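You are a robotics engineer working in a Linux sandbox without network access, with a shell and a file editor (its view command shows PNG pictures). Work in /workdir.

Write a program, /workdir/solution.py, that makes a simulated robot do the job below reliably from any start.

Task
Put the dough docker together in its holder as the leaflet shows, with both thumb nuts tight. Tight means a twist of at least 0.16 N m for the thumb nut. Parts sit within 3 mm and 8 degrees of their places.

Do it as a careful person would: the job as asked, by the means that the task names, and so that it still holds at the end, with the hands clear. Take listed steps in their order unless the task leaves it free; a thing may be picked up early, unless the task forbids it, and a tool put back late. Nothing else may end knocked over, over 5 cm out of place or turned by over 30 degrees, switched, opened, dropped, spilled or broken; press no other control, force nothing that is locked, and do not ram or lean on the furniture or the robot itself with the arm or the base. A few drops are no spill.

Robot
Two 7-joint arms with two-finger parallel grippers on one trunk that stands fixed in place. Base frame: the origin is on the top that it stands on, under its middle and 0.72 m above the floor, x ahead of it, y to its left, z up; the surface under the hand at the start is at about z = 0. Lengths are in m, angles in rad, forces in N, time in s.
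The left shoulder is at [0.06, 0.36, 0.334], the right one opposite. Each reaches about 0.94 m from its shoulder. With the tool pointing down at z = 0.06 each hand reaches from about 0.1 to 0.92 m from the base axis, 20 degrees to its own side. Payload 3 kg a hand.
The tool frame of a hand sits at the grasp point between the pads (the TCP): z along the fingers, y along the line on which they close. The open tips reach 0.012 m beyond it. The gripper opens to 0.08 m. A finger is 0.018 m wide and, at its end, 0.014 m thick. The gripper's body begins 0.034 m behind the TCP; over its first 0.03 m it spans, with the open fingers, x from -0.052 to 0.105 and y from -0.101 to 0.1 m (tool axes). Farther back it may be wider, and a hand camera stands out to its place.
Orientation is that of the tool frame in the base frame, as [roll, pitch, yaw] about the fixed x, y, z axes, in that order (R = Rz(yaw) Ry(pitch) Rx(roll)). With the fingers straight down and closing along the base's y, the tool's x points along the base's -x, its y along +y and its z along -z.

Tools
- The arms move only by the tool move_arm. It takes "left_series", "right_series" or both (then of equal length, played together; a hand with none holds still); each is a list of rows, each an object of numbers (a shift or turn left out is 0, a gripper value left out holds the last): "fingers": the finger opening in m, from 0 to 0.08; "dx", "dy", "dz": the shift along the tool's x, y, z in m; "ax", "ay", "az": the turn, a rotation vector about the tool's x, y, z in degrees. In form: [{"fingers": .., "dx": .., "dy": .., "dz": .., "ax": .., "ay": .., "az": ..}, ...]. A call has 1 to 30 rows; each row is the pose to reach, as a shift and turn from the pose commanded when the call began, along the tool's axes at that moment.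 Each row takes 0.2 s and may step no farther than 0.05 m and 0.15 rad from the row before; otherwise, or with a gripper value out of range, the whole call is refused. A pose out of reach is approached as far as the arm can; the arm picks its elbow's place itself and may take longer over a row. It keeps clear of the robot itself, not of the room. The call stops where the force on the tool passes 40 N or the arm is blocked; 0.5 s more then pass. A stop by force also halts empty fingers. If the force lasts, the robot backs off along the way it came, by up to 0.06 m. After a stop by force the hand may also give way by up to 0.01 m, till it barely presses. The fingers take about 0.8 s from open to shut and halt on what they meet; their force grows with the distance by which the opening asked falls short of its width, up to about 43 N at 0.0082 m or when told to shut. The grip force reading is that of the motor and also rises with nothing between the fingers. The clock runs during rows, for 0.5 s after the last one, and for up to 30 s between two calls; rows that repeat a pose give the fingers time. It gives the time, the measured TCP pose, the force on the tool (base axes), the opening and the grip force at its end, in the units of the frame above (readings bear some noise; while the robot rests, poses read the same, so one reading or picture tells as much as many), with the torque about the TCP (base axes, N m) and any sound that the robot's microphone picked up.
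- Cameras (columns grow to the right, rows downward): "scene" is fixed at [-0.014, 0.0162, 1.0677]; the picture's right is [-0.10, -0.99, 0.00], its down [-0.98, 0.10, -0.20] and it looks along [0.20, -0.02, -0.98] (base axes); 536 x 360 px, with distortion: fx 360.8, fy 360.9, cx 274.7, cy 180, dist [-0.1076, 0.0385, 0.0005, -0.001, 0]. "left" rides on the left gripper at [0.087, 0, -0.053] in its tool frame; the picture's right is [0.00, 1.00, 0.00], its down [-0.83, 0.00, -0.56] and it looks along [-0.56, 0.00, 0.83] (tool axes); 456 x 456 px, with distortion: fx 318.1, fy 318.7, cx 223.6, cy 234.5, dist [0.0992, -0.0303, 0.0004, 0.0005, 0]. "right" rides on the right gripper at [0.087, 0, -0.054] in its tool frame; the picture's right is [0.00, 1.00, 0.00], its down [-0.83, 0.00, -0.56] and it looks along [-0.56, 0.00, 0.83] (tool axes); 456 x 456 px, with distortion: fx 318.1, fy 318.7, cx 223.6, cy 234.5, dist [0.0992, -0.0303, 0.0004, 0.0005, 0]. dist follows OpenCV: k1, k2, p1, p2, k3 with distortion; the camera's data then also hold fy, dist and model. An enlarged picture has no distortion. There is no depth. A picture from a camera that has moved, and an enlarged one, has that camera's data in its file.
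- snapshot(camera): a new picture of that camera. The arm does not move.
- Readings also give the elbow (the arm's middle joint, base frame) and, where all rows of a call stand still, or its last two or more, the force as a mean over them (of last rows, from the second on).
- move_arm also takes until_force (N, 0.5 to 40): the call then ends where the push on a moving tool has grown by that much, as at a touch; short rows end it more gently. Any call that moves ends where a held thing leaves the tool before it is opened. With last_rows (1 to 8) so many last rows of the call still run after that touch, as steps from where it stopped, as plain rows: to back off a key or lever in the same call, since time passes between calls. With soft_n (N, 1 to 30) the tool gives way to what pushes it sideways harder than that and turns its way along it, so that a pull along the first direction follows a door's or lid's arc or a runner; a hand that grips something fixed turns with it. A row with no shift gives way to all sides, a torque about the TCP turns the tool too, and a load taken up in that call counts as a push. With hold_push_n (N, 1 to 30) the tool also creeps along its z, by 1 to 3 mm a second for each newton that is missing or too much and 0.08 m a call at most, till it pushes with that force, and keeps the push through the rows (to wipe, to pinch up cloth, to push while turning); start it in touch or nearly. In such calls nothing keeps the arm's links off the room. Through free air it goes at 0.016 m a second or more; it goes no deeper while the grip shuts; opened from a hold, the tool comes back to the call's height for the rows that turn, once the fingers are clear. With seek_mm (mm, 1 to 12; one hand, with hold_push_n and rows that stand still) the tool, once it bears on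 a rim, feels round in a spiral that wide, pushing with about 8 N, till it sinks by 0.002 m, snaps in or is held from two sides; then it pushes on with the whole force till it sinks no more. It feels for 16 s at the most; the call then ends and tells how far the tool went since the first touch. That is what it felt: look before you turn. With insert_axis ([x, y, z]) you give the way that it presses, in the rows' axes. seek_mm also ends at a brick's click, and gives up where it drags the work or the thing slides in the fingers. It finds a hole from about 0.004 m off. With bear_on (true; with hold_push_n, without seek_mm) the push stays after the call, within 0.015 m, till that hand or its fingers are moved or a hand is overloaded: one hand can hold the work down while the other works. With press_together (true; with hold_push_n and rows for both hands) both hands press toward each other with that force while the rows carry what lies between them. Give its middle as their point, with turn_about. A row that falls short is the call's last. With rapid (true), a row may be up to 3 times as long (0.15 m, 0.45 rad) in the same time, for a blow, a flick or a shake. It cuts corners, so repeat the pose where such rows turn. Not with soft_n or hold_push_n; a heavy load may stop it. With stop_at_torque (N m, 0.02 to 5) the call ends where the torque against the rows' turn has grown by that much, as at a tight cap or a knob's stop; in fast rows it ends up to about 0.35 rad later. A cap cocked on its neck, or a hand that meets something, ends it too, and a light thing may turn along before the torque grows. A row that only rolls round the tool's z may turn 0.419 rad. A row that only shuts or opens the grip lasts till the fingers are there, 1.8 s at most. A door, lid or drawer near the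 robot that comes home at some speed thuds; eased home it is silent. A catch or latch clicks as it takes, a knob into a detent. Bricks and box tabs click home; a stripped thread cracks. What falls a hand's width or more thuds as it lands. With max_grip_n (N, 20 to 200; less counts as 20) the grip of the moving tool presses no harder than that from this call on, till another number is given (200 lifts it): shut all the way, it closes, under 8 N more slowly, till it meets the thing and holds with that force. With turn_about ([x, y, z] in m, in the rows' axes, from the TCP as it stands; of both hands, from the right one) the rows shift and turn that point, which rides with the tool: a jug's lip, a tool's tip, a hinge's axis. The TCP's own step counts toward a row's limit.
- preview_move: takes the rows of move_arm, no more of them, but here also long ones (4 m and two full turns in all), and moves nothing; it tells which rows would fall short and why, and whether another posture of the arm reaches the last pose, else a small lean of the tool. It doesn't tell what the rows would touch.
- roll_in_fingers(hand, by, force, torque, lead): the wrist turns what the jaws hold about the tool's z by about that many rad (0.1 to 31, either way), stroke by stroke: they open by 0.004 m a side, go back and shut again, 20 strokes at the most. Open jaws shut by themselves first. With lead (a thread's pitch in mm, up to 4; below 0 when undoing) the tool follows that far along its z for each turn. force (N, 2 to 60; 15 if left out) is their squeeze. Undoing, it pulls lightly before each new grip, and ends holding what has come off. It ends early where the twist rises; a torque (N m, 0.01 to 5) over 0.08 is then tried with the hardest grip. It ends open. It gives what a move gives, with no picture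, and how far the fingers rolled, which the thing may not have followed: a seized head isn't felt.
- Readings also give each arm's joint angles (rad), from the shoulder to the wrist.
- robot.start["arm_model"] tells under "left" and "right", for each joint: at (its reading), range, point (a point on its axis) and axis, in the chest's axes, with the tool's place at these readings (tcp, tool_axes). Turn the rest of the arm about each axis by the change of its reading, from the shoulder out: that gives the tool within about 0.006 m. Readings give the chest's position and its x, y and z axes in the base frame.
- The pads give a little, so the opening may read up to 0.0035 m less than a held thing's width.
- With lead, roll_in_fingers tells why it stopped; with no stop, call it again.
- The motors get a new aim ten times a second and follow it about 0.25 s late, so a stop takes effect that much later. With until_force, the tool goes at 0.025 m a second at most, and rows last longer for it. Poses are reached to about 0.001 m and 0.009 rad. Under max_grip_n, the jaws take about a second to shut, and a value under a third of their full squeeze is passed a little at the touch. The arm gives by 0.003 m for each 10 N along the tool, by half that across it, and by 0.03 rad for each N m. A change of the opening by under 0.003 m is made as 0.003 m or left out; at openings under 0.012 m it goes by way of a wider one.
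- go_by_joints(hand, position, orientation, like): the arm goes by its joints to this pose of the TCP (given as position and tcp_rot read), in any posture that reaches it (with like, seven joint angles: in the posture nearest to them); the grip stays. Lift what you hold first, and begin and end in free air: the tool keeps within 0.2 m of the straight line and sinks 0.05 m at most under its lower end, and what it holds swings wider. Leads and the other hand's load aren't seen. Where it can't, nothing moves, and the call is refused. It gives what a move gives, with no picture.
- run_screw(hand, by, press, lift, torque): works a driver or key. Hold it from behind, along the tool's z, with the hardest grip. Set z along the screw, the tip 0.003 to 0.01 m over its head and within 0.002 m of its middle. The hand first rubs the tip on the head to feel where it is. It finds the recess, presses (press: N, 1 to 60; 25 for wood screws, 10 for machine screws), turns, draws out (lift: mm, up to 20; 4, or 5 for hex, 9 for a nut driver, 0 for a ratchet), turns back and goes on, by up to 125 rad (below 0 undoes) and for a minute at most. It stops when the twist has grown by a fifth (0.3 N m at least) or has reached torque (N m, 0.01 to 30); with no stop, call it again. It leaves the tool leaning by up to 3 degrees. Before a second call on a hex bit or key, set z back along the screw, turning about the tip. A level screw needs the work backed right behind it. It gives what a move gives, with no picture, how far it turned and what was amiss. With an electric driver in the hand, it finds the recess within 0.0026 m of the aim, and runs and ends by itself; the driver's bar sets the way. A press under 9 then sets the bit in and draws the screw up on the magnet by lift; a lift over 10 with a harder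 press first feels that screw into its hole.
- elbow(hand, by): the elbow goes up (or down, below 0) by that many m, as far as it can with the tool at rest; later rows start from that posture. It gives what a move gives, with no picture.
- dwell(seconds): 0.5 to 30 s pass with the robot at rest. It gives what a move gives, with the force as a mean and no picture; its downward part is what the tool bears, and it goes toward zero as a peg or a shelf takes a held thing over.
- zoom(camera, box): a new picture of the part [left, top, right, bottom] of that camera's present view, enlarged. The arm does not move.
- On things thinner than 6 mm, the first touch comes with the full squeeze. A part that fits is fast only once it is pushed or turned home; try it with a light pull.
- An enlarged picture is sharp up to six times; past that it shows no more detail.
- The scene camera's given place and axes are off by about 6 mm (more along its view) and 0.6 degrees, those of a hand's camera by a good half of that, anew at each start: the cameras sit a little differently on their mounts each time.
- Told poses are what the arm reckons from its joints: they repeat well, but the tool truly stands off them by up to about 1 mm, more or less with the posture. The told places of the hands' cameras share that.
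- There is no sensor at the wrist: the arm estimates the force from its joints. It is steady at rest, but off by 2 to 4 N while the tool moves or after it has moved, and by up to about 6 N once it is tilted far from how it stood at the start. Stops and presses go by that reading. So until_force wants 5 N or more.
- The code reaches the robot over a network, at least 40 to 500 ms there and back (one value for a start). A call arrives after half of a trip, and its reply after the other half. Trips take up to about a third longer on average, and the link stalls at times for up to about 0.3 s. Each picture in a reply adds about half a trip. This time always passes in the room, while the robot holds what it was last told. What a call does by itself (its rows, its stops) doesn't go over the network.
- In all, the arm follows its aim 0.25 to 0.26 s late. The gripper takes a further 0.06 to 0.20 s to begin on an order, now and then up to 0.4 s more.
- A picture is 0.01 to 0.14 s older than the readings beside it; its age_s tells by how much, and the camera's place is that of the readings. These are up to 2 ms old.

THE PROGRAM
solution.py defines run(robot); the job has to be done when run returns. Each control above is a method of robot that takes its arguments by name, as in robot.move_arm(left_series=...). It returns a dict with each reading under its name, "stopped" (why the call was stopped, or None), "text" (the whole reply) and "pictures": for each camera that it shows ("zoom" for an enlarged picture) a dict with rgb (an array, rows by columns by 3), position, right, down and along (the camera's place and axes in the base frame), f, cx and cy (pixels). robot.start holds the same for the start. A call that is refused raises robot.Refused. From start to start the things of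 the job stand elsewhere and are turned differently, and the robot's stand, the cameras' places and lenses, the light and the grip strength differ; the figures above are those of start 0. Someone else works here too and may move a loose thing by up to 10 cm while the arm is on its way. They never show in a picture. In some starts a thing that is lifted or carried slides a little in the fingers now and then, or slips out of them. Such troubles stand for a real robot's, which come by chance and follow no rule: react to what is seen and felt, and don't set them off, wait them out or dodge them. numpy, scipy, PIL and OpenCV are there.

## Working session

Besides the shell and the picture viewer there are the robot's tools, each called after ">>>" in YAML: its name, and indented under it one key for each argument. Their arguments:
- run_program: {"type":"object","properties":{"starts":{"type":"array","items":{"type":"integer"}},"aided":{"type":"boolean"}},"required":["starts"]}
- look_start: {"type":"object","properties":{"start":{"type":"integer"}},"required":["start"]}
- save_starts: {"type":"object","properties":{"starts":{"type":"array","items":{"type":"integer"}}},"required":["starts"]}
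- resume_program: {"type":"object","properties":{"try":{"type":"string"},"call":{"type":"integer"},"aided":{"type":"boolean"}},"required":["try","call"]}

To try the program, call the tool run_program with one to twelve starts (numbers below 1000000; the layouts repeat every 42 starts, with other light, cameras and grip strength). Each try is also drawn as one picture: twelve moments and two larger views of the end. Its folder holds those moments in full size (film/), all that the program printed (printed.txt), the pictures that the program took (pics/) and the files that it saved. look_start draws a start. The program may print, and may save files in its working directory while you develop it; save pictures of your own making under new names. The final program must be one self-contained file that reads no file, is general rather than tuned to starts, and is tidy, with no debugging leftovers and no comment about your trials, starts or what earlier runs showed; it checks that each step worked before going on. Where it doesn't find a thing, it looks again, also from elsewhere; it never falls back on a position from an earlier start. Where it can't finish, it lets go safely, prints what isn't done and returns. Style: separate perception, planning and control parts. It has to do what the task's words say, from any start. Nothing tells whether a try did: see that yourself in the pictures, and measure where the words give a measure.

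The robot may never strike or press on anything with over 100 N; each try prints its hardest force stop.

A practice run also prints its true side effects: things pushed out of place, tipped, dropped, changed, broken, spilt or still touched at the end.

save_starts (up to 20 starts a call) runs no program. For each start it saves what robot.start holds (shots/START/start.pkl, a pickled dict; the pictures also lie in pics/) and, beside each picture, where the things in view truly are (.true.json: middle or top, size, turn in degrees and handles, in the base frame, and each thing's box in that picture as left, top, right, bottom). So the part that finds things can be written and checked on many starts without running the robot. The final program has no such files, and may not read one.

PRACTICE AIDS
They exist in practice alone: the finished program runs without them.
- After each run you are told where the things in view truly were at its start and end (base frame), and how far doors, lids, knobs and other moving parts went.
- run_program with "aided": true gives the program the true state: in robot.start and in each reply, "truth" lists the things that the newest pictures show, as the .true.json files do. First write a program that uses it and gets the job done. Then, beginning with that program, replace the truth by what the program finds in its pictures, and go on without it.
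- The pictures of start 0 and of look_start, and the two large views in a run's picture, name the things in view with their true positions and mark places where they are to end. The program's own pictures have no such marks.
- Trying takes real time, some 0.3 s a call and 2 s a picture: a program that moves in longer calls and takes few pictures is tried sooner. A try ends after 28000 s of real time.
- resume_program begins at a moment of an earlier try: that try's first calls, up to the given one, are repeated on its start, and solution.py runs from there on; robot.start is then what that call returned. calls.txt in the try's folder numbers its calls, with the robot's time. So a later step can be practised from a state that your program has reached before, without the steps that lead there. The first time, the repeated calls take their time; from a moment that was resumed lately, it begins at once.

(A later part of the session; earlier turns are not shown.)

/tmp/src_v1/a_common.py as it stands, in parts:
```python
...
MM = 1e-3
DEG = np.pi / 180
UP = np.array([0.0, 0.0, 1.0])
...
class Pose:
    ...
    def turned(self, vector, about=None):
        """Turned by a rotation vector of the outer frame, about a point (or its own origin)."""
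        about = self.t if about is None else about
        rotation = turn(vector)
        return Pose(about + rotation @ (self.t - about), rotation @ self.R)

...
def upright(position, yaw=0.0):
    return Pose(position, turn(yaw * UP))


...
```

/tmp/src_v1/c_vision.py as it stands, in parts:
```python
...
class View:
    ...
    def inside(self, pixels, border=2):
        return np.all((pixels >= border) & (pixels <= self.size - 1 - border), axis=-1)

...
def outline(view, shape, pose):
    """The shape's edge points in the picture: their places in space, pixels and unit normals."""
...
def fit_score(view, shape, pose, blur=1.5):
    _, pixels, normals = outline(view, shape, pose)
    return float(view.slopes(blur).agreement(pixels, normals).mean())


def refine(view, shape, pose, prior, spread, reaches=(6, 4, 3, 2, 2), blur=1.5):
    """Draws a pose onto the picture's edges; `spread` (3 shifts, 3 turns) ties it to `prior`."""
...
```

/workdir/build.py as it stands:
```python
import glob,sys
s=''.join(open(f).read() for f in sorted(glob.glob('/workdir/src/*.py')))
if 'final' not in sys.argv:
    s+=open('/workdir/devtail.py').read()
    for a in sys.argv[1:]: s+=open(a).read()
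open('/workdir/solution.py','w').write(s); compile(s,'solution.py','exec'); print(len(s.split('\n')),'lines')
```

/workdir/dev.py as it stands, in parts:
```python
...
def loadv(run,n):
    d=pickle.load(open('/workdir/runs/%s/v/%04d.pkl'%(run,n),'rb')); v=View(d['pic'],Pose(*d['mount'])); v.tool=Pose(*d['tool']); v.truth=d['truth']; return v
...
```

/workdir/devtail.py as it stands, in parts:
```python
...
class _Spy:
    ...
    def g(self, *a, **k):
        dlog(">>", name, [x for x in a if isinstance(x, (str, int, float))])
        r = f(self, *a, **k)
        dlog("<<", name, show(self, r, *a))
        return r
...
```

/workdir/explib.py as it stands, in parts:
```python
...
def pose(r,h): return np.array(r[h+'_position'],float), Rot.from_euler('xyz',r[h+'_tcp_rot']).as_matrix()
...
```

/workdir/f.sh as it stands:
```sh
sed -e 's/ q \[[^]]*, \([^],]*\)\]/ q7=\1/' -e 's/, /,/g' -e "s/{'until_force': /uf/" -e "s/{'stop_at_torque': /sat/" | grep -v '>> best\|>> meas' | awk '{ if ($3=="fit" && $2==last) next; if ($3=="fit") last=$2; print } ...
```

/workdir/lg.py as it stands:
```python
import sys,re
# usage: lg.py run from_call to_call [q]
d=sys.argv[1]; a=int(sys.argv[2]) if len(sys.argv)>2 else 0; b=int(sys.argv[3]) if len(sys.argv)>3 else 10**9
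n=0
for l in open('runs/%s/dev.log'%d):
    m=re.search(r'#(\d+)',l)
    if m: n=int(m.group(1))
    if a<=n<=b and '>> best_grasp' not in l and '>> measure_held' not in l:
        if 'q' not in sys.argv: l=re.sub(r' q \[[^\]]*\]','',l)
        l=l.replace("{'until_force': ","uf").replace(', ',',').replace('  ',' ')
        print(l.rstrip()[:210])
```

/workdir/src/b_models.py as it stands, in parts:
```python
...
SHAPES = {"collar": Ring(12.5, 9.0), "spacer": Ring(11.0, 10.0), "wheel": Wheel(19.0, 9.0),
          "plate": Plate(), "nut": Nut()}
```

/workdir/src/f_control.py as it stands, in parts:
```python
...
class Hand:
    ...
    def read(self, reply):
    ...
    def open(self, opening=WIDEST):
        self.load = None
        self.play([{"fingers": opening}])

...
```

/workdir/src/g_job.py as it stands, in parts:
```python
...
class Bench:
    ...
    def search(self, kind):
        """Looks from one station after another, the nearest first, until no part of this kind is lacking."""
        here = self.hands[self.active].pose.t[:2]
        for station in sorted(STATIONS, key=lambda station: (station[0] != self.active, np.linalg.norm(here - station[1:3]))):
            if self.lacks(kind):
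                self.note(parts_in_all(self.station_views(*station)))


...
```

>>> run_program:
  starts: [0,1,2,3]

```text
start 0: the program ran to its end; ended at 1266 s after 713 calls; force stops 0; side effects: none; picture: runs/018_start0/film.png
truly, at the start (base frame, m): brass collar middle [0.154, 0.058, 0.005], turned 38.0 degrees; pin wheel middle [0.239, 0.174, 0.005], turned 106.0 degrees; red spacer middle [0.131, 0.14, 0.005], turned -85.0 degrees; pin wheel middle [0.136, 0.244, 0.005], turned 179.0 degrees; red spacer middle [0.372, 0.076, 0.005], turned 97.0 degrees; pin wheel middle [0.326, 0.142, 0.005], turned -2.0 degrees; red spacer middle [0.409, -0.275, 0.005], turned 20.0 degrees; pin wheel middle [0.407, -0.135, 0.005], turned 64.0 degrees; red spacer middle [0.094, 0.059, 0.005], turned 17.0 degrees; pin wheel middle [0.463, 0.122, 0.005], turned -86.0 degrees; red spacer middle [0.227, -0.338, 0.005], turned -142.0 degrees; pin wheel middle [0.243, 0.29, 0.005], turned 68.0 degrees; brass collar middle [0.134, -0.079, 0.005], turned 123.0 degrees; side plate middle [0.315, -0.106, 0.005], turned 147.0 degrees; thumb nut middle [0.193, -0.187, 0.008], turned -100.0 degrees; thumb nut middle [0.251, -0.089, 0.008], turned -168.0 degrees
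truly, at the end (base frame, m): pin wheel middle [0.229, 0.021, 0.126], turned -161.0 degrees; pin wheel middle [0.229, 0.02, 0.07], turned 63.0 degrees; pin wheel middle [0.229, 0.021, 0.089], turned 19.0 degrees; pin wheel middle [0.229, 0.021, 0.108], turned 124.0 degrees; side plate middle [0.255, 0.021, 0.148], turned 89.0 degrees; thumb nut middle [0.229, 0.021, 0.161], turned -41.0 degrees; garlic jar middle [0.29, 0.37, 0.043], turned -88.0 degrees; oil cruet middle [0.375, 0.37, 0.063], turned -85.0 degrees; docker leaflet middle [0.576, -0.175, 0.12], turned -90.0 degrees
the wheel caught 20 mm below the tip
the wheel caught 20 mm below the tip
the wheel caught 20 mm below the tip
the wheel caught 20 mm below the tip
the wheel caught 21 mm below the tip
the wheel caught 20 mm below the tip
the wheel caught 20 mm below the tip
the spacer caught 20 mm below the tip
the wheel slipped out of the left hand
nut tight with 0.26 N m
nut tight with 0.25 N m

start 1: the program ran to its end; ended at 274 s after 154 calls; force stops 0; side effects: none; picture: runs/018_start1/film.png
truly, at the start (base frame, m): brass collar middle [0.221, 0.101, 0.005], turned -18.0 degrees; pin wheel middle [0.142, 0.252, 0.005], turned -167.0 degrees; red spacer middle [0.288, -0.125, 0.005], turned -36.0 degrees; pin wheel middle [0.245, 0.188, 0.005], turned 15.0 degrees; red spacer middle [0.317, 0.009, 0.005], turned -66.0 degrees; pin wheel middle [0.356, 0.184, 0.005], turned 145.0 degrees; red spacer middle [0.445, -0.017, 0.005], turned 16.0 degrees; pin wheel middle [0.248, 0.33, 0.005], turned -160.0 degrees; red spacer middle [0.364, -0.25, 0.005], turned -120.0 degrees; pin wheel middle [0.514, 0.175, 0.005], turned 127.0 degrees; red spacer middle [0.287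, -0.061, 0.005], turned 34.0 degrees; pin wheel middle [0.58, 0.285, 0.005], turned -147.0 degrees; brass collar middle [0.191, -0.022, 0.005], turned 74.0 degrees; side plate middle [0.445, -0.093, 0.005], turned -19.0 degrees; thumb nut middle [0.229, -0.126, 0.008], turned 31.0 degrees; thumb nut middle [0.159, -0.142, 0.008], turned -67.0 degrees
truly, at the end (base frame, m): pin wheel middle [0.142, 0.252, 0.005], turned -167.0 degrees; red spacer middle [0.288, -0.125, 0.005], turned -36.0 degrees; pin wheel middle [0.386, -0.36, 0.005], turned -15.0 degrees; pin wheel middle [0.28, 0.071, 0.033], turned 0.0 degrees; red spacer middle [0.445, -0.017, 0.005], turned 16.0 degrees; pin wheel middle [0.248, 0.33, 0.005], turned -160.0 degrees; red spacer middle [0.364, -0.25, 0.005], turned -120.0 degrees; pin wheel middle [0.514, 0.175, 0.005], turned 127.0 degrees; red spacer middle [0.28, 0.071, 0.042], turned 70.0 degrees; pin wheel middle [0.58, 0.285, 0.005], turned -147.0 degrees; brass collar middle [0.191, -0.022, 0.005], turned 74.0 degrees; side plate middle [0.445, -0.093, 0.005], turned -19.0 degrees; thumb nut middle [0.229, -0.126, 0.008], turned 31.0 degrees; thumb nut middle [0.159, -0.142, 0.008], turned -67.0 degrees; docker frame middle [0.374, 0.07, 0.086], turned -90.0 degrees; chilli jar middle [0.255, 0.42, 0.043], turned -92.0 degrees
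Not done, because a wheel is not seen in its place on the axle. Still to do: spacer, wheel, spacer, wheel, spacer, wheel, spacer, wheel, spacer, wheel, collar, plate, nut, nut.

start 2: the program ran to its end; ended at 523 s after 293 calls; force stops 0; side effects: none; picture: runs/018_start2/film.png
truly, at the start (base frame, m): brass collar middle [0.284, -0.269, 0.005], turned -45.0 degrees; pin wheel middle [0.249, 0.173, 0.005], turned 86.0 degrees; red spacer middle [0.182, -0.22, 0.005], turned 32.0 degrees; pin wheel middle [0.526, 0.188, 0.005], turned 18.0 degrees; red spacer middle [0.175, 0.166, 0.005], turned 54.0 degrees; pin wheel middle [0.392, 0.195, 0.005], turned -64.0 degrees; red spacer middle [0.373, -0.222, 0.005], turned -111.0 degrees; pin wheel middle [0.185, -0.057, 0.005], turned 116.0 degrees; red spacer middle [0.245, 0.301, 0.005], turned 62.0 degrees; pin wheel middle [0.451, 0.326, 0.005], turned -78.0 degrees; red spacer middle [0.329, -0.2, 0.005], turned -62.0 degrees; pin wheel middle [0.107, 0.117, 0.005], turned 7.0 degrees; brass collar middle [0.486, 0.009, 0.005], turned 74.0 degrees; side plate middle [0.446, -0.099, 0.005], turned -77.0 degrees; thumb nut middle [0.359, -0.039, 0.008], turned -41.0 degrees; thumb nut middle [0.343, -0.097, 0.008], turned 34.0 degrees
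truly, at the end (base frame, m): brass collar middle [0.284, -0.269, 0.005], turned -45.0 degrees; pin wheel middle [0.279, 0.07, 0.032], turned -60.0 degrees; red spacer middle [0.28, 0.069, 0.098], turned -81.0 degrees; pin wheel middle [0.526, 0.188, 0.005], turned 18.0 degrees; pin wheel middle [0.28, 0.07, 0.07], turned -29.0 degrees; red spacer middle [0.373, -0.222, 0.005], turned -111.0 degrees; pin wheel middle [0.28, 0.07, 0.051], turned 103.0 degrees; pin wheel middle [0.451, 0.326, 0.005], turned -78.0 degrees; pin wheel middle [0.28, 0.069, 0.089], turned -14.0 degrees; brass collar middle [0.279, 0.07, 0.024], turned 105.0 degrees; side plate middle [0.446, -0.099, 0.005], turned -77.0 degrees; thumb nut middle [0.359, -0.039, 0.008], turned -41.0 degrees; thumb nut middle [0.343, -0.097, 0.008], turned 34.0 degrees; docker frame middle [0.373, 0.07, 0.086], turned -90.0 degrees; chilli jar middle [0.255, 0.42, 0.043], turned -92.0 degrees; garlic jar middle [0.34, 0.42, 0.043], turned -88.0 degrees
the spacer caught 21 mm below the tip
Not done, because a wheel is not seen in its place on the axle. Still to do: spacer, wheel, spacer, wheel, collar, plate, nut, nut.

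start 3: the program ran to its end; ended at 411 s after 234 calls; force stops 0; side effects: none; picture: runs/018_start3/film.png
truly, at the start (base frame, m): brass collar middle [0.313, -0.145, 0.005], turned -124.0 degrees; pin wheel middle [0.108, 0.035, 0.005], turned -16.0 degrees; red spacer middle [0.108, 0.131, 0.005], turned 166.0 degrees; pin wheel middle [0.065, 0.2, 0.005], turned 93.0 degrees; red spacer middle [0.213, -0.046, 0.005], turned 118.0 degrees; pin wheel middle [0.258, 0.171, 0.005], turned 105.0 degrees; red spacer middle [0.259, -0.241, 0.005], turned -108.0 degrees; pin wheel middle [0.298, 0.273, 0.005], turned -64.0 degrees; red spacer middle [0.361, 0.174, 0.005], turned 135.0 degrees; pin wheel middle [0.447, 0.128, 0.005], turned 37.0 degrees; red spacer middle [0.251, -0.151, 0.005], turned -104.0 degrees; pin wheel middle [0.605, 0.164, 0.005], turned -93.0 degrees; brass collar middle [0.174, 0.128, 0.005], turned 24.0 degrees; side plate middle [0.385, -0.123, 0.005], turned -11.0 degrees; thumb nut middle [0.123, -0.09, 0.008], turned -22.0 degrees; thumb nut middle [0.381, -0.209, 0.008], turned 69.0 degrees
truly, at the end (base frame, m): brass collar middle [0.313, -0.145, 0.005], turned -124.0 degrees; pin wheel middle [0.23, 0.02, 0.07], turned 30.0 degrees; pin wheel middle [0.229, 0.021, 0.033], turned 90.0 degrees; red spacer middle [0.259, -0.241, 0.005], turned -108.0 degrees; pin wheel middle [0.23, 0.02, 0.051], turned 105.0 degrees; red spacer middle [0.23, 0.021, 0.08], turned -104.0 degrees; pin wheel middle [0.605, 0.164, 0.005], turned -93.0 degrees; side plate middle [0.385, -0.123, 0.005], turned -11.0 degrees; thumb nut middle [0.123, -0.09, 0.008], turned -22.0 degrees; thumb nut middle [0.381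, -0.209, 0.008], turned 69.0 degrees; docker frame middle [0.323, 0.02, 0.086], turned -90.0 degrees; garlic jar middle [0.29, 0.37, 0.043], turned -88.0 degrees; oil cruet middle [0.375, 0.37, 0.063], turned -85.0 degrees
Not done, because a wheel is not seen in its place on the axle. Still to do: spacer, wheel, spacer, wheel, spacer, wheel, collar, plate, nut, nut.
```

```bash
cd /workdir; grep -h "fit wheel" runs/018_start1/dev.log | tail -9 | cut -c1-110; echo; python3 lg.py 018_start0 0 2000 | grep -n "stagger\|put_on\|put_down\|twist\|news\|search" | cut -c1-150 | tr '\n' ';' | sed 's/[0-9]*: *//g' | cut -c1-2600
```

```text
 265.9 #148 fit wheel 0.52 [280.1, 72.1, 36.3] y-0.2 l0.3 d [0.1, 0.3, 0.1]
 265.9 #148 fit wheel 0.52 [279.8, 72.1, 37.1] y-0.2 l0.5 d [-0.2, 0.3, -0.6]
 265.9 #148 fit wheel 0.51 [279.5, 72.1, 37.9] y-0.2 l0.7 d [-0.5, 0.3, -1.2]
 269.5 #151 fit wheel 0.50 [280.2, 72.2, 37.3] y-0.1 l0.2 d [0.2, 0.4, -0.4]
 269.5 #151 fit wheel 0.51 [280.6, 72.3, 36.2] y-0.2 l0.0 d [0.6, 0.6, 0.1]
 269.5 #151 fit wheel 0.49 [279.8, 72.0, 38.3] y-0.1 l0.5 d [-0.2, 0.2, -0.8]
 272.0 #153 fit wheel 0.54 [280.2, 71.9, 36.1] y-0.2 l0.2 d [0.2, 0.1, -0.0]
 272.0 #153 fit wheel 0.54 [279.8, 72.0, 37.2] y-0.2 l0.3 d [-0.2, 0.3, -0.5]
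 272.0 #153 fit wheel 0.53 [279.4, 72.2, 38.2] y-0.2 l0.5 d [-0.6, 0.5, -0.9]

76.4 >> put_on ['collar',0,0.0];124.4 << put_on;124.4 >> put_on ['wheel',0,0.0];163.1 << put_on;163.1 >> stagger [];163.1 << stagger;163.1 >> put_on ['spacer',0,0.0];192.1 << put_on;192.1 >> stagger [];192.1 << stagger;192.1 >> put_on ['wheel',0,0.2617993877991494];223.7 << put_on;223.7 >> stagger [];223.7 << stagger;223.7 >> put_on ['spacer',0,0.0];241.7 >> put_down [];262.0 << put_down;292.9 << put_on;292.9 >> stagger [];292.9 << stagger;292.9 >> put_on ['wheel',0,0.0];356.3 >> put_down [];372.8 << put_down;435.4 << put_on;435.4 >> stagger [];435.4 << stagger;435.4 >> put_on ['spacer',0,0.0];475.6 << put_on;475.6 >> stagger [];475.6 << stagger;475.6 >> put_on ['wheel',0,0.2617993877991494];540.3 << put_on;540.3 >> stagger [];540.3 << stagger;540.3 >> put_on ['spacer',0,0.0];572.0 << put_on;572.0 >> stagger [];572.0 << stagger;572.0 >> put_on ['wheel',0,0.0];588.7 >> put_down [];616.1 << put_down;648.3 << put_on;648.3 >> stagger [];648.3 << stagger;648.3 >> put_on ['spacer',0,0.0];675.9 >> put_down [];694.9 << put_down;723.8 >> put_down [];739.3 << put_down;765.9 << put_on;765.9 >> stagger [];765.9 << stagger;765.9 >> put_on ['wheel',0,0.2617993877991494];810.1 >> put_down [];829.1 << put_down;847.7 news [('wheel',0.98,'[389.3,167.9,9.0] y9.6 l0.0')] gone [];874.5 << put_on;874.5 >> stagger [];874.5 << stagger;874.5 >> put_on ['collar',0,0.0];911.2 << put_on;911.2 >> stagger [];911.2 << stagger;911.2 >> put_on ['plate',0,0.0];945.6 << put_on;945.6 >> put_on ['nut',1];981.5 << put_on;992.5 twist 0.00;1002.9 twist 0.04;1013.6 twist 0.00;1024.2 twist -0.05;1034.5 twist -0.01;1044.9 twist -0.20;1055.4 twist 0.00;1065.8 twist 0.00;1076.7 twist 0.03;1087.5 twist 0.11;1097.9 twist 0.15;1106.1 twist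 0.29;1113.5 twist 0.26;1113.5 >> put_on ['nut',0];1143.8 << put_on;1154.9 twist 0.01;1165.4 twist 0.00;1176.2 twist 0.01;1186.6 twist -0.08;1197.5 twist -0.01;1208.3 twist -0.04;1218.7 twist -0.02;1229.7 twist 0.01;1240.1 twist 0.15;1248.4 twist 0.15;1255.6 twist 0.25;1263.0 twist 0.28;
```

```bash
cd /workdir; awk '$1>=312 && $1<=358' runs/018_start0/dev.log | bash f.sh 150
```

```text
 314.8 #185 move r [230.4,20.6,191.4] h-15.4 t-0.1 w56.2 F [0.0,-0.8,1.4] Mz 0.27 q7=1.4   
 314.8 #186 fit wheel 0.80 [230.4,20.5,187.7] y-0.6 l0.3 d [-0.6,0.4,0.5]
 314.8 << measure_held [-0.1 -0.1  3.7] [-0.001 -0.002 -1.   ]
 316.1 #187 move r [231.3,21.1,181.2] h-15.4 t-0.1 w56.2 F [-0.8,-0.1,0.9] Mz 0.18 q7=1.4   
 318.4 #188 move r [231.3,21.6,155.9] h-15.4 t-0.1 w56.2 F [0.1,0.6,0.4] Mz 0.08 q7=1.41 uf8} stopped in row 7 (right hand): the force on the tool cha
 321.1 #189 move r [231.4,21.1,203.7] h-15.4 t-0.2 w56.2 F [-0.4,0.3,0.2] Mz 0.08 q7=1.4   
 322.4 #190 move r [230.9,20.7,279.1] h-15.4 t-0.1 w56.2 F [0.1,0.3,-0.2] Mz 0.13 q7=1.38   
 323.5 #191 go_b r [270.1,10.1,279.4] h-15.4 t-0.1 w56.2 F [-0.7,0.8,1.1] Mz 0.2 q7=1.32   
 323.5 #192 fit Frame 0.74 [231.1,21.1,163.2] y-0.7 l0.4 d [0.1,0.1,-0.0]
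 323.5 #193 fit wheel 0.73 [269.9,10.4,275.7] y-0.7 l0.4 d [-0.2,0.5,-0.0]
 323.5 << measure_held [0.3 0.3 3.7] [-0.007 -0.002 -1.   ]
 326.7 #194 move r [230.3,21.1,191.6] h-15.5 t-0.6 w56.2 F [-0.1,0.5,-0.1] Mz 0.08 q7=1.42   
 326.7 #195 fit wheel 0.81 [230.5,20.8,187.7] y-0.7 l0.3 d [0.3,-0.6,-0.1]
 326.7 << measure_held [-0.2 -0.2  3.9] [-0.01  -0.003 -1.   ]
 328.0 #196 move r [231.2,21.5,180.9] h-15.5 t-0.5 w56.2 F [0.7,1.7,-0.1] Mz 0.19 q7=1.42   
 330.1 #197 move r [231.2,22.4,156.0] h-15.5 t-0.5 w56.2 F [-0.2,0.4,1.8] Mz 0.19 q7=1.43 uf8} stopped in row 7 (right hand): the force on the tool ch
 332.8 #198 move r [230.5,21.4,203.0] h-15.5 t-0.5 w56.2 F [-0.7,-0.5,0.4] Mz 0.11 q7=1.41   
 334.1 #199 move r [230.7,21.8,280.6] h-15.5 t-0.5 w56.2 F [0.1,-0.1,0.9] Mz 0.17 q7=1.39   
 335.1 #200 go_b r [268.9,10.9,280.0] h-15.5 t-0.5 w56.2 F [-0.8,1.8,0.6] Mz 0.08 q7=1.31   
 335.1 #201 fit Frame 0.76 [231.1,21.1,163.2] y-0.7 l0.3 d [-0.1,0.0,-0.0]
 335.1 #202 fit wheel 0.72 [269.2,10.8,276.1] y-0.7 l0.2 d [0.1,0.2,-0.0]
 335.1 << measure_held [-0.3 -0.   3.9] [-0.013 -0.002 -1.   ]
 338.4 #203 move r [230.2,20.3,190.9] h-15.4 t-0.5 w56.2 F [-0.5,1.1,0.9] Mz 0.26 q7=1.41   
 338.4 #204 fit wheel 0.80 [230.4,19.9,187.3] y-0.7 l0.3 d [-0.1,-0.3,0.3]
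 338.4 << measure_held [-0.2 -0.4  3.6] [-0.014 -0.003 -1.   ]
 339.6 #205 move r [231.0,22.4,180.8] h-15.4 t-1.1 w56.2 F [-1.3,0.5,0.6] Mz 0.21 q7=1.44   
 341.7 #206 move r [230.9,21.8,155.8] h-15.5 t-1.0 w56.2 F [-1.2,0.3,0.8] Mz 0.22 q7=1.44 uf8} stopped in row 7 (right hand): the force on the tool ch
 344.4 #207 move r [231.2,21.6,203.2] h-15.5 t-1.0 w56.2 F [-0.7,0.2,-0.1] Mz 0.13 q7=1.42   
 345.8 #208 move r [231.4,21.2,280.6] h-15.5 t-1.0 w56.2 F [0.0,1.6,0.4] Mz 0.28 q7=1.4   
 346.8 #209 go_b r [268.6,10.4,280.5] h-15.4 t-0.8 w56.2 F [-0.2,1.4,-0.2] Mz 0.08 q7=1.33   
 346.8 #210 fit Frame 0.75 [230.9,21.3,163.2] y-0.7 l0.2 d [-0.2,0.1,-0.0]
 346.8 #211 fit wheel 0.70 [268.4,10.4,276.5] y-0.7 l0.3 d [-0.4,0.5,-0.4]
 346.8 << measure_held [ 0.2 -0.   4. ] [-0.02  -0.001 -1.   ]
 350.1 #212 move r [230.4,21.5,190.6] h-15.4 t-1.3 w56.2 F [-0.4,1.2,-0.3] Mz 0.31 q7=1.44   
 350.1 #213 fit wheel 0.80 [230.8,20.9,186.8] y-0.6 l0.2 d [0.6,-0.6,0.3]
 350.1 << measure_held [-0.5 -0.5  3.8] [-0.02  -0.003 -1.   ]
 351.4 #214 move r [231.1,22.0,180.7] h-15.5 t-0.8 w56.2 F [-0.4,1.3,-0.7] Mz 0.17 q7=1.42   
 353.6 #215 move r [230.7,22.1,155.7] h-15.5 t-1.2 w56.2 F [0.1,0.5,0.5] Mz 0.18 q7=1.45 uf8} stopped in row 7 (right hand): the force on the tool cha
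 356.3 #216 move r [230.8,21.9,203.3] h-15.5 t-1.2 w56.2 F [-0.2,0.9,0.0] Mz 0.24 q7=1.43   
 356.3 >> put_down []
```

```bash
cd /workdir; grep -h "<< calibrate" runs/01[5678]_start0/dev.log | cut -c1-140; python3 - <<'E'
import re
L=open('runs/018_start0/dev.log').read().split('\n')
last=None
for i,l in enumerate(L):
    if 'fit Frame' in l and float(l.split()[0])>80: fr=l
    if "'until_force': 8" in l:
        z=float(re.search(r'\[\S+ \S+ (\S+)\]',l).group(1))
        if z>100 :
            h=[x for x in L[i-3:i] if '<< measure_held' in x]
            m=re.search(r'move (\w) (\[.*?\] h\S+ t\S+) (w\S+) F (\[.*?\])',l)
            print(l.split()[0],m.group(1),m.group(2),m.group(3),'STOP' if 'stopped' in l else '    ',re.search(r'Frame (\S+ \[.*?\])',fr).group(1),h and re.sub(r'\s+',' ',h[0].split('held')[1]))
E
```

```text
  54.5 << calibrate_camera left [ 1.53  0.77 -2.09] [-0.33 -0.04 -0.08] frame [230.1, 20.5, 162.9] y0.2 l0.2
  77.3 << calibrate_camera right [ 1.39 -0.12 -3.9 ] [-0.07  0.25 -0.12] frame [230.3, 20.4, 163.7] y-0.2 l0.6
  52.3 << calibrate_camera left [ 1.76  0.84 -2.18] [-0.29 -0.12 -0.19] frame [229.9, 20.5, 163.0] y0.3 l0.2
  74.9 << calibrate_camera right [ 1.02  0.03 -3.98] [-0.15  0.36 -0.04] frame [230.5, 20.5, 164.0] y-0.2 l0.5
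  53.7 << calibrate_camera left [ 1.59  0.79 -2.25] [-0.27 -0.05 -0.08] frame [229.9, 20.6, 163.0] y0.2 l0.2
  76.4 << calibrate_camera right [ 1.14 -0.64 -3.55] [-0.19  0.29 -0.01] frame [230.1, 20.3, 163.2] y-0.3 l0.5
121.5 r [230.7, 20.3, 135.2] h-0.3 t0.3 w24.0      0.77 [230.0, 20.5, 163.2]  [ 0.2 -0. 3.9] [ 0.004 0.005 -1. ]
160.4 r [228.9, 21.3, 135.6] h-15.3 t-0.2 w56.2      0.79 [229.9, 20.6, 163.2]  [-0.8 -0.2 3.8] [-0. 0.001 -1. ]
189.3 r [231.5, 21.8, 141.1] h-0.4 t14.4 w20.0      0.65 [229.9, 21.4, 163.2]  [ 0.7 -0.1 5.8] [ 0.246 0.002 -0.969]
221.1 r [232.2, 21.3, 140.8] h-0.4 t13.7 w56.2      0.71 [229.7, 21.1, 163.2]  [ 0.7 -0.2 5.5] [ 0.243 0.003 -0.97 ]
290.1 r [231.9, 21.1, 135.9] h-0.4 t-0.7 w21.3      0.75 [229.9, 21.3, 163.2]  [ 1.3 -0.1 3.2] [-0.007 -0.003 -1. ]
318.4 r [231.3, 21.6, 155.9] h-15.4 t-0.1 w56.2 STOP 0.75 [231.0, 21.0, 163.2]  [-0.1 -0.1 3.7] [-0.001 -0.002 -1. ]
330.1 r [231.2, 22.4, 156.0] h-15.5 t-0.5 w56.2 STOP 0.74 [231.1, 21.1, 163.2]  [-0.2 -0.2 3.9] [-0.01 -0.003 -1. ]
341.7 r [230.9, 21.8, 155.8] h-15.5 t-1.0 w56.2 STOP 0.76 [231.1, 21.1, 163.2]  [-0.2 -0.4 3.6] [-0.014 -0.003 -1. ]
353.6 r [230.7, 22.1, 155.7] h-15.5 t-1.2 w56.2 STOP 0.75 [230.9, 21.3, 163.2]  [-0.5 -0.5 3.8] [-0.02 -0.003 -1. ]
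396.5 r [231.5, 21.6, 156.2] h-15.4 t0.2 w56.2 STOP 0.75 [231.1, 21.2, 163.2]  [ 0.3 -0. 4.6] [ 0.003 -0.003 -1. ]
408.9 r [231.3, 22.0, 156.1] h14.5 t-0.2 w56.2 STOP 0.73 [231.1, 21.2, 163.2]  [ 0.1 -0.2 4.1] [-0.002 -0.003 -1. ]
420.5 r [231.4, 21.8, 156.2] h-15.6 t-0.8 w56.2 STOP 0.77 [231.0, 21.2, 163.1]  [ 0.2 -0.2 4.5] [-0.016 -0.001 -1. ]
432.8 r [230.8, 22.0, 134.9] h-15.7 t-1.3 w56.2      0.75 [231.0, 21.1, 163.2]  [-0.1 -0.2 3.9] [-0.021 -0.003 -1. ]
472.5 l [229.9, 20.3, 136.0] h0.0 t-0.6 w21.1      0.72 [230.4, 21.0, 163.0]  [-0.3 0.5 3. ] [-0.007 0.001 -1. ]
537.6 l [230.0, 20.3, 135.1] h0.3 t0.1 w56.2      0.71 [230.5, 20.8, 163.0]  [-0. 0.3 4.3] [ 0.003 0. -1. ]
569.0 l [230.6, 20.4, 135.5] h0.1 t0.1 w20.5      0.75 [230.2, 21.0, 163.0]  [-0. 0.5 3.8] [ 0.001 -0.002 -1. ]
645.5 r [230.9, 21.2, 135.3] h-15.5 t-0.3 w56.2      0.72 [231.0, 20.8, 163.2]  [ 0.1 -0.6 3.8] [ 0.001 -0.006 -1. ]
718.8 r [231.2, 22.0, 156.7] h-0.7 t0.0 w21.1 STOP 0.74 [231.1, 21.2, 163.2]  [-0.1 -0.1 3.5] [ 0.003 0.001 -1. ]
763.1 r [231.1, 20.9, 134.9] h-0.4 t-0.2 w21.1      0.75 [230.9, 21.1, 163.2]  [ 0.1 -0.1 2.6] [ 0.001 -0.001 -1. ]
872.0 l [231.1, 20.9, 137.1] h-0.2 t0.1 w56.2      0.76 [230.8, 21.2, 163.0]  [-0.3 0.5 4.7] [ 0. 0.005 -1. ]
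908.4 l [230.7, 20.7, 149.0] h-0.3 t16.2 w22.4      0.72 [230.2, 21.1, 163.1]  [-1.5 0.5 6.6] [ 0.274 -0.001 -0.962]
942.9 r [258.1, 21.3, 157.0] h-0.6 t-0.4 w25.4      0.75 [231.0, 21.3, 163.2]  [ 1. -0.4 3.8] [-0.003 -0.004 -1. ]
978.9 l [284.1, 19.9, 177.4] h-0.3 t13.9 w25.4 STOP 0.64 [230.2, 20.9, 163.1]  [1.3 0.2 2.6] [ 0.24 -0.001 -0.971]
1141.2 l [228.6, 20.6, 175.8] h-0.1 t-0.2 w24.8 STOP 0.51 [229.0, 20.8, 163.0]  [-0.4 0.4 1.5] [-0.008 0.004 -1. ]
```

```bash
cd /workdir; python3 - <<'E'
import re
for run in ('018_start0','018_start2','018_start3'):
    L=open(f'runs/{run}/dev.log').read().split('\n'); out=[]
    for i,l in enumerate(L):
        if '<< stagger' in l:
            f=[x for x in L[i-3:i] if 'fit wheel' in x]
            b=max(f,key=lambda x:float(x.split()[4])); m=re.search(r'wheel (\S+) \[\S+ \S+ (\S+)\] y(\S+)',b); out.append('%s/z%s/y%s'%m.groups())
    print(run,' '.join(out))
    print('  frame yaw',[re.search(r' y(\S+)',l).group(1) for l in L if 'fit Frame' in l][12:])
E
awk '$1>=940 && $1<=947' runs/018_start0/dev.log | bash f.sh 150; ls runs/018_start0/film
```

```text
018_start0 0.62/z36.3/y-0.4 0.49/z37.6/y-0.6 0.58/z56.1/y14.5 0.45/z57.5/y14.6 0.54/z74.1/y-2.1 0.49/z73.7/y-1.7 0.57/z93.0/y15.3 0.49/z92.6/y15.2 0.58/z111.9/y-0.6 0.48/z112.4/y-1.0 0.58/z131.2/y14.9 0.43/z131.2/y14.8
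  frame yaw ['-0.1', '-0.3', '-0.7', '-0.7', '-0.7', '-0.7', '-0.7', '-0.7', '-0.7', '-0.6', '-0.6', '-0.8', '-0.7', '-0.3', '-0.1', '-0.1', '-0.5', '-0.7', '-0.7', '-0.7', '-0.3', '-0.3', '-0.8', '-0.2', '-0.1']
018_start2 0.62/z36.7/y0.1 0.52/z37.4/y0.3 0.57/z55.4/y13.9 0.49/z56.5/y13.9 0.58/z73.8/y1.1 0.47/z73.6/y1.0 0.58/z93.7/y15.7
  frame yaw ['-0.3', '-0.1', '0.2', '0.3', '0.6', '0.7', '0.6', '0.6', '0.3', '0.7']
018_start3 0.63/z36.8/y-0.1 0.52/z37.8/y0.1 0.61/z56.0/y15.5 0.46/z56.3/y15.3 0.58/z75.7/y0.4
  frame yaw ['0.0', '0.0', '0.2', '0.2', '0.2', '0.1', '-0.2']
 940.0 #516 move r [257.7,20.6,191.3] h-0.6 t0.1 w25.4 F [-0.7,1.2,-0.3] Mz 0.19 q7=1.09   stops so far: 1
 940.0 #517 fit plate 0.88 [256.7,20.2,187.5] y-0.8 l0.3 d [-0.1,-0.1,-0.2]
 940.0 << measure_held [ 1.  -0.4  3.8] [-0.003 -0.004 -1.   ]
 941.2 #518 move r [257.8,21.6,180.8] h-0.6 t-0.4 w25.4 F [-1.0,0.3,-0.4] Mz 0.11 q7=1.11   stops so far: 1
 942.9 #519 move r [258.1,21.3,157.0] h-0.6 t-0.4 w25.4 F [-1.5,0.7,0.3] Mz 0.21 q7=1.11 uf8}  stops so far: 1
 944.0 #520 move r [258.1,21.3,157.0] h-0.6 t0.0 w40.5 F [-0.4,0.1,-0.6] Mz 0.15 q7=1.1   stops so far: 1
 945.6 #521 move r [258.0,21.3,214.0] h-0.6 t-0.1 w79.9 F [0.7,0.8,1.0] Mz 0.12 q7=1.09   stops so far: 1
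 945.6 #522 fit plate 0.71 [257.3,21.6,152.8] y-0.7 l0.3 d [0.3,0.7,-0.0]
 945.6 << put_on 
 945.6 >> put_on ['nut',1]
 945.6 << best_grasp nut [250.5,-88.9,16.0] y-0.0 l0.0 -> left [249.1,-90.3,18.8] h-135.0 t14.0 cost 0.59
00_0s.png
01_36s.png
02_99s.png
03_142s.png
04_211s.png
05_296s.png
06_457s.png
07_630s.png
08_783s.png
09_918s.png
10_1129s.png
11_1266s.png
```

View /workdir/runs/018_start0/film.png

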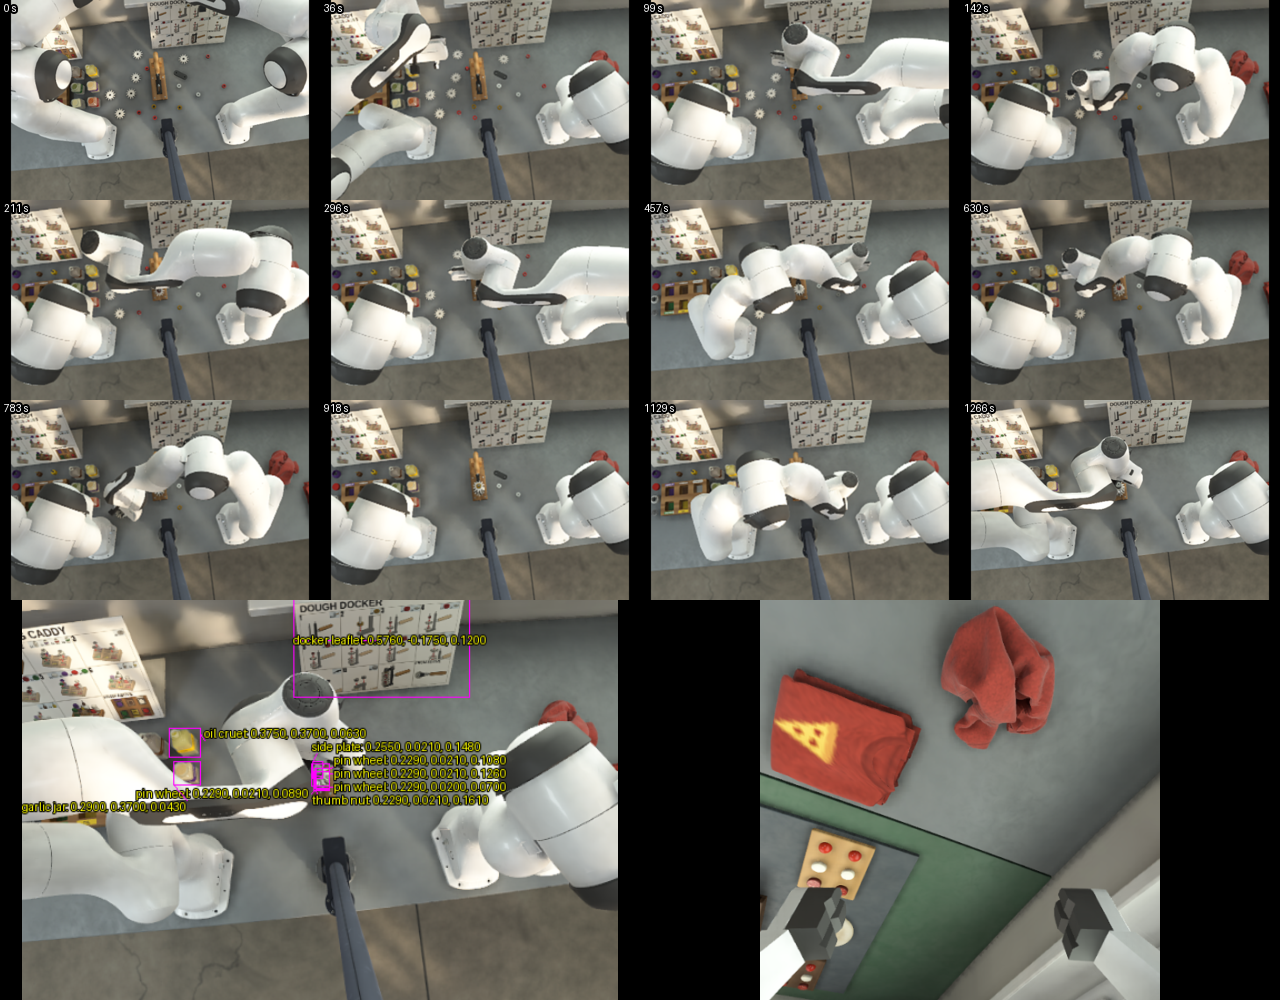

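```bash
cd /workdir; for r in runs/018_start*; do echo $r $(ls -l --time-style=full-iso $r/v | awk 'NR>1{print $7}' | sort | sed -n '1p;$p' | cut -c1-8) $(ls $r/v/*.pkl | wc -l) $(stat -c %y $r/film.png | cut -c12-19); done; stat -c %y solution.py; du -sh runs; df -h /workdir | tail -1; head -3 runs/018_start0/calls.txt; cat hook_prev.py | head -20; ls runs/018_start0 runs/018_start0/pics | head -20
```

```text
runs/018_start0 18:53:03 19:34:02 210 00:00:00
runs/018_start1 18:53:03 18:59:49 56 00:00:00
runs/018_start2 18:53:03 19:05:41 102 00:00:00
runs/018_start3 18:53:02 19:02:54 84 00:00:00
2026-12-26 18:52:01.274923343 +0000
1.2G	runs
/dev/vda        252G  2.7G   79G   4% /
1 3.2 s go_by_joints
2 4.7 s go_by_joints
3 4.9 s zoom

def run(robot):
    b = Bench(robot); R = b.hands["right"]; L = b.hands["left"]; out = []
    for name, ang, rad, z in (("A", 65, 0.376, 0.48), ("B", 95, 0.42, 0.48), ("C", 20, 0.42, 0.5)):
        L.travel(Pose([0.06 + rad * np.cos(ang * DEG), 0.36 + rad * np.sin(ang * DEG), z], pointing_down(ang * DEG)))
        for h in (-45, 0, 60, 120):
            R.travel(Pose([0.3, 0.05, 0.28], pointing_down(h * DEG)))
            for z in (0.28, 0.015):
                for x in (0.1, 0.15, 0.2, 0.25):
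                    way = [Pose([x, 0.1 + 0.012 * i, z], pointing_down(h * DEG)) for i in range(26)]
                    rows = [R.pose.inverse() @ p for p in way]
                    rows = [{k: float(v) for k, v in zip(("dx", "dy", "dz", "ax", "ay", "az"), np.r_[r.t, turn_vector(r.R) / DEG])} for r in rows]
                    r = robot.preview_move(right_series=rows)
                    out.append((name, h, z, x, r["text"], L.angles))
    _pk.dump(out, open("prev.pkl", "wb"))
runs/018_start0:
bench.pkl
calls.txt
dev.log
film
film.png
pics
printed.txt
solution.py
v

runs/018_start0/pics:
000_left.json
000_left.png
000_right.json
000_right.png
000_scene.json
000_scene.png
003_zoom.json
003_zoom.png
```

```bash
cd /workdir; for n in 0003 0060 0120 0201 0300 0400 0522 0560 0600 0650 0700; do f=$(ls runs/018_start0/v/*.pkl | awk -F/ -v n=$n '{if ($4>=n".pkl") {print; exit}}'); c=$(basename $f .pkl | sed 's/^0*//'); echo $c $(stat -c %y $f | cut -c12-19) $(grep "^$c " runs/018_start0/calls.txt); done; du -sh runs/018_start0; ls runs/018_start0/v/*.jpg | tail -30 | tr '\n' ' ' | sed 's/runs.018_start0.v.//g'; cat mont.py
```

```text
3 18:53:03 3 4.9 s zoom
60 18:54:36 60 69.2 s zoom
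121 18:57:36 121 192.3 s zoom
201 19:01:19 201 335.3 s zoom
300 19:05:23 300 504.4 s zoom
405 19:10:53 405 724.0 s zoom
522 19:16:12 522 945.8 s zoom
562 19:19:03 562 1017.0 s zoom
604 19:24:28 604 1091.0 s zoom
653 19:28:12 653 1168.9 s zoom
701 19:33:30 701 1249.6 s zoom
194M	runs/018_start0
0544.jpg 0550.jpg 0556.jpg 0562.jpg 0568.jpg 0574.jpg 0580.jpg 0586.jpg 0592.jpg 0598.jpg 0604.jpg 0610.jpg 0616.jpg 0625.jpg 0630.jpg 0631.jpg 0633.jpg 0638.jpg 0641.jpg 0647.jpg 0653.jpg 0659.jpg 0665.jpg 0671.jpg 0677.jpg 0683.jpg 0689.jpg 0695.jpg 0701.jpg 0707.jpg import sys,cv2,numpy as np,os
def mont(paths,cols,out='view/m.png',flip=True,size=None,label=True):
    ims=[]
    for p in paths:
        im=cv2.imread(p) if isinstance(p,str) else p
        if flip: im=im[::-1,::-1]
        im=np.ascontiguousarray(im)
        if size: im=cv2.resize(im,(size,int(size*im.shape[0]/im.shape[1])),interpolation=cv2.INTER_AREA if size<im.shape[1] else cv2.INTER_CUBIC)
        if label and isinstance(p,str): cv2.putText(im,os.path.basename(p)[:-4],(3,14),0,0.5,(0,255,255),1)
        ims.append(im)
    H=max(i.shape[0] for i in ims); W=max(i.shape[1] for i in ims)
    ims=[np.pad(i,((0,H-i.shape[0]),(0,W-i.shape[1]),(0,0))) for i in ims]
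    while len(ims)%cols: ims.append(np.zeros_like(ims[0]))
    cv2.imwrite(out,np.vstack([np.hstack(ims[r*cols:r*cols+cols]) for r in range(len(ims)//cols)]))
if __name__=='__main__':
    d=sys.argv[1]; cols=int(sys.argv[2])
    mont([os.path.join(d,n+'.png') for n in sys.argv[3:]],cols,size=int(os.environ.get('SZ',0)) or None,flip=not os.environ.get('NF'))
```

```bash
cd /workdir; cat > t10.py <<'E'
from dev import *
import sys
run=sys.argv[1]; a=int(sys.argv[2]); A=np.array(eval(sys.argv[3]))*MM
for f in sorted(glob.glob(f'runs/{run}/v/*.pkl')):
    n=int(f[-8:-4])
    if n<a: continue
    v=loadv(run,n); W=SHAPES['wheel']; g=upright(A)
    _,pix,_=outline(v,W,g)
    if v.inside(pix).mean()<0.15: continue
    best=max((refine(v,W,p,p,(0.0007,0.0007,0.0003,0.005,0.005,0.1)) for p in sorted([g.turned(y*DEG*UP) for y in range(0,30,2)],key=lambda p:-fit_score(v,W,p,3))[:2]),key=lambda f:f.score)
    if best.score>0.1: print('%d:%.2f/%.1f'%(n,best.score,best.pose.yaw/DEG),end=' ')
E
python3 t10.py 018_start0 480 "(230,21,131)"; grep "twist\|>> put_on" runs/018_start0/dev.log | tail -28 | awk '{printf "%s:%s ", $1, $3}'; echo; grep " zoom" runs/018_start0/calls.txt | awk '$1>520{printf "%s=%d ", $1,$2}'
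```

```text
483:0.56/14.9 484:0.57/14.9 487:0.37/14.7 494:0.57/14.9 502:0.21/13.6 503:0.43/14.8 507:0.28/14.9 514:0.41/14.3 515:0.15/14.5 517:0.34/14.4 522:0.22/14.4 526:0.21/16.1 533:0.33/14.7 630:0.14/16.0 911.2:put_on 945.6:put_on 992.5:0.00 1002.9:0.04 1013.6:0.00 1024.2:-0.05 1034.5:-0.01 1044.9:-0.20 1055.4:0.00 1065.8:0.00 1076.7:0.03 1087.5:0.11 1097.9:0.15 1106.1:0.29 1113.5:0.26 1113.5:put_on 1154.9:0.01 1165.4:0.00 1176.2:0.01 1186.6:-0.08 1197.5:-0.01 1208.3:-0.04 1218.7:-0.02 1229.7:0.01 1240.1:0.15 1248.4:0.15 1255.6:0.25 1263.0:0.28 
522=945 526=958 528=964 533=973 534=974 536=976 541=981 544=985 550=996 556=1006 562=1017 568=1027 574=1038 580=1048 586=1058 592=1069 598=1080 604=1091 610=1099 616=1107 623=1121 625=1126 630=1135 631=1136 633=1138 638=1144 641=1147 647=1158 653=1168 659=1179 665=1190 671=1201 677=1211 683=1222 689=1233 695=1241 701=1249 707=1256 
```

```bash
cd /workdir; python3 -c "
import json;print(json.load(open('shots/4/pics/000_scene.true.json'))['things'][:2])"
```

```text
[{'name': 'pin wheel', 'centre': [0.454, 0.053, 0.005], 'size': [0.058, 0.058, 0.009], 'yaw': 57.0, 'tilt': 0, 'foot_top_z': [0.0, 0.009], 'box': [191, 240, 216, 251]}, {'name': 'red spacer', 'centre': [0.21, -0.141, 0.005], 'size': [0.022, 0.022, 0.01], 'yaw': 55.0, 'tilt': 0, 'foot_top_z': [0.0, 0.01], 'box': [313, 223, 321, 229]}]
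```

```bash
cd /workdir; sed -i 's/(t\["centre"\], t\["size"\])/(t["centre"], t.get("tilt"))/' hook_exp.py; python3 build.py hook_exp.py
```

```text
1866 lines
```

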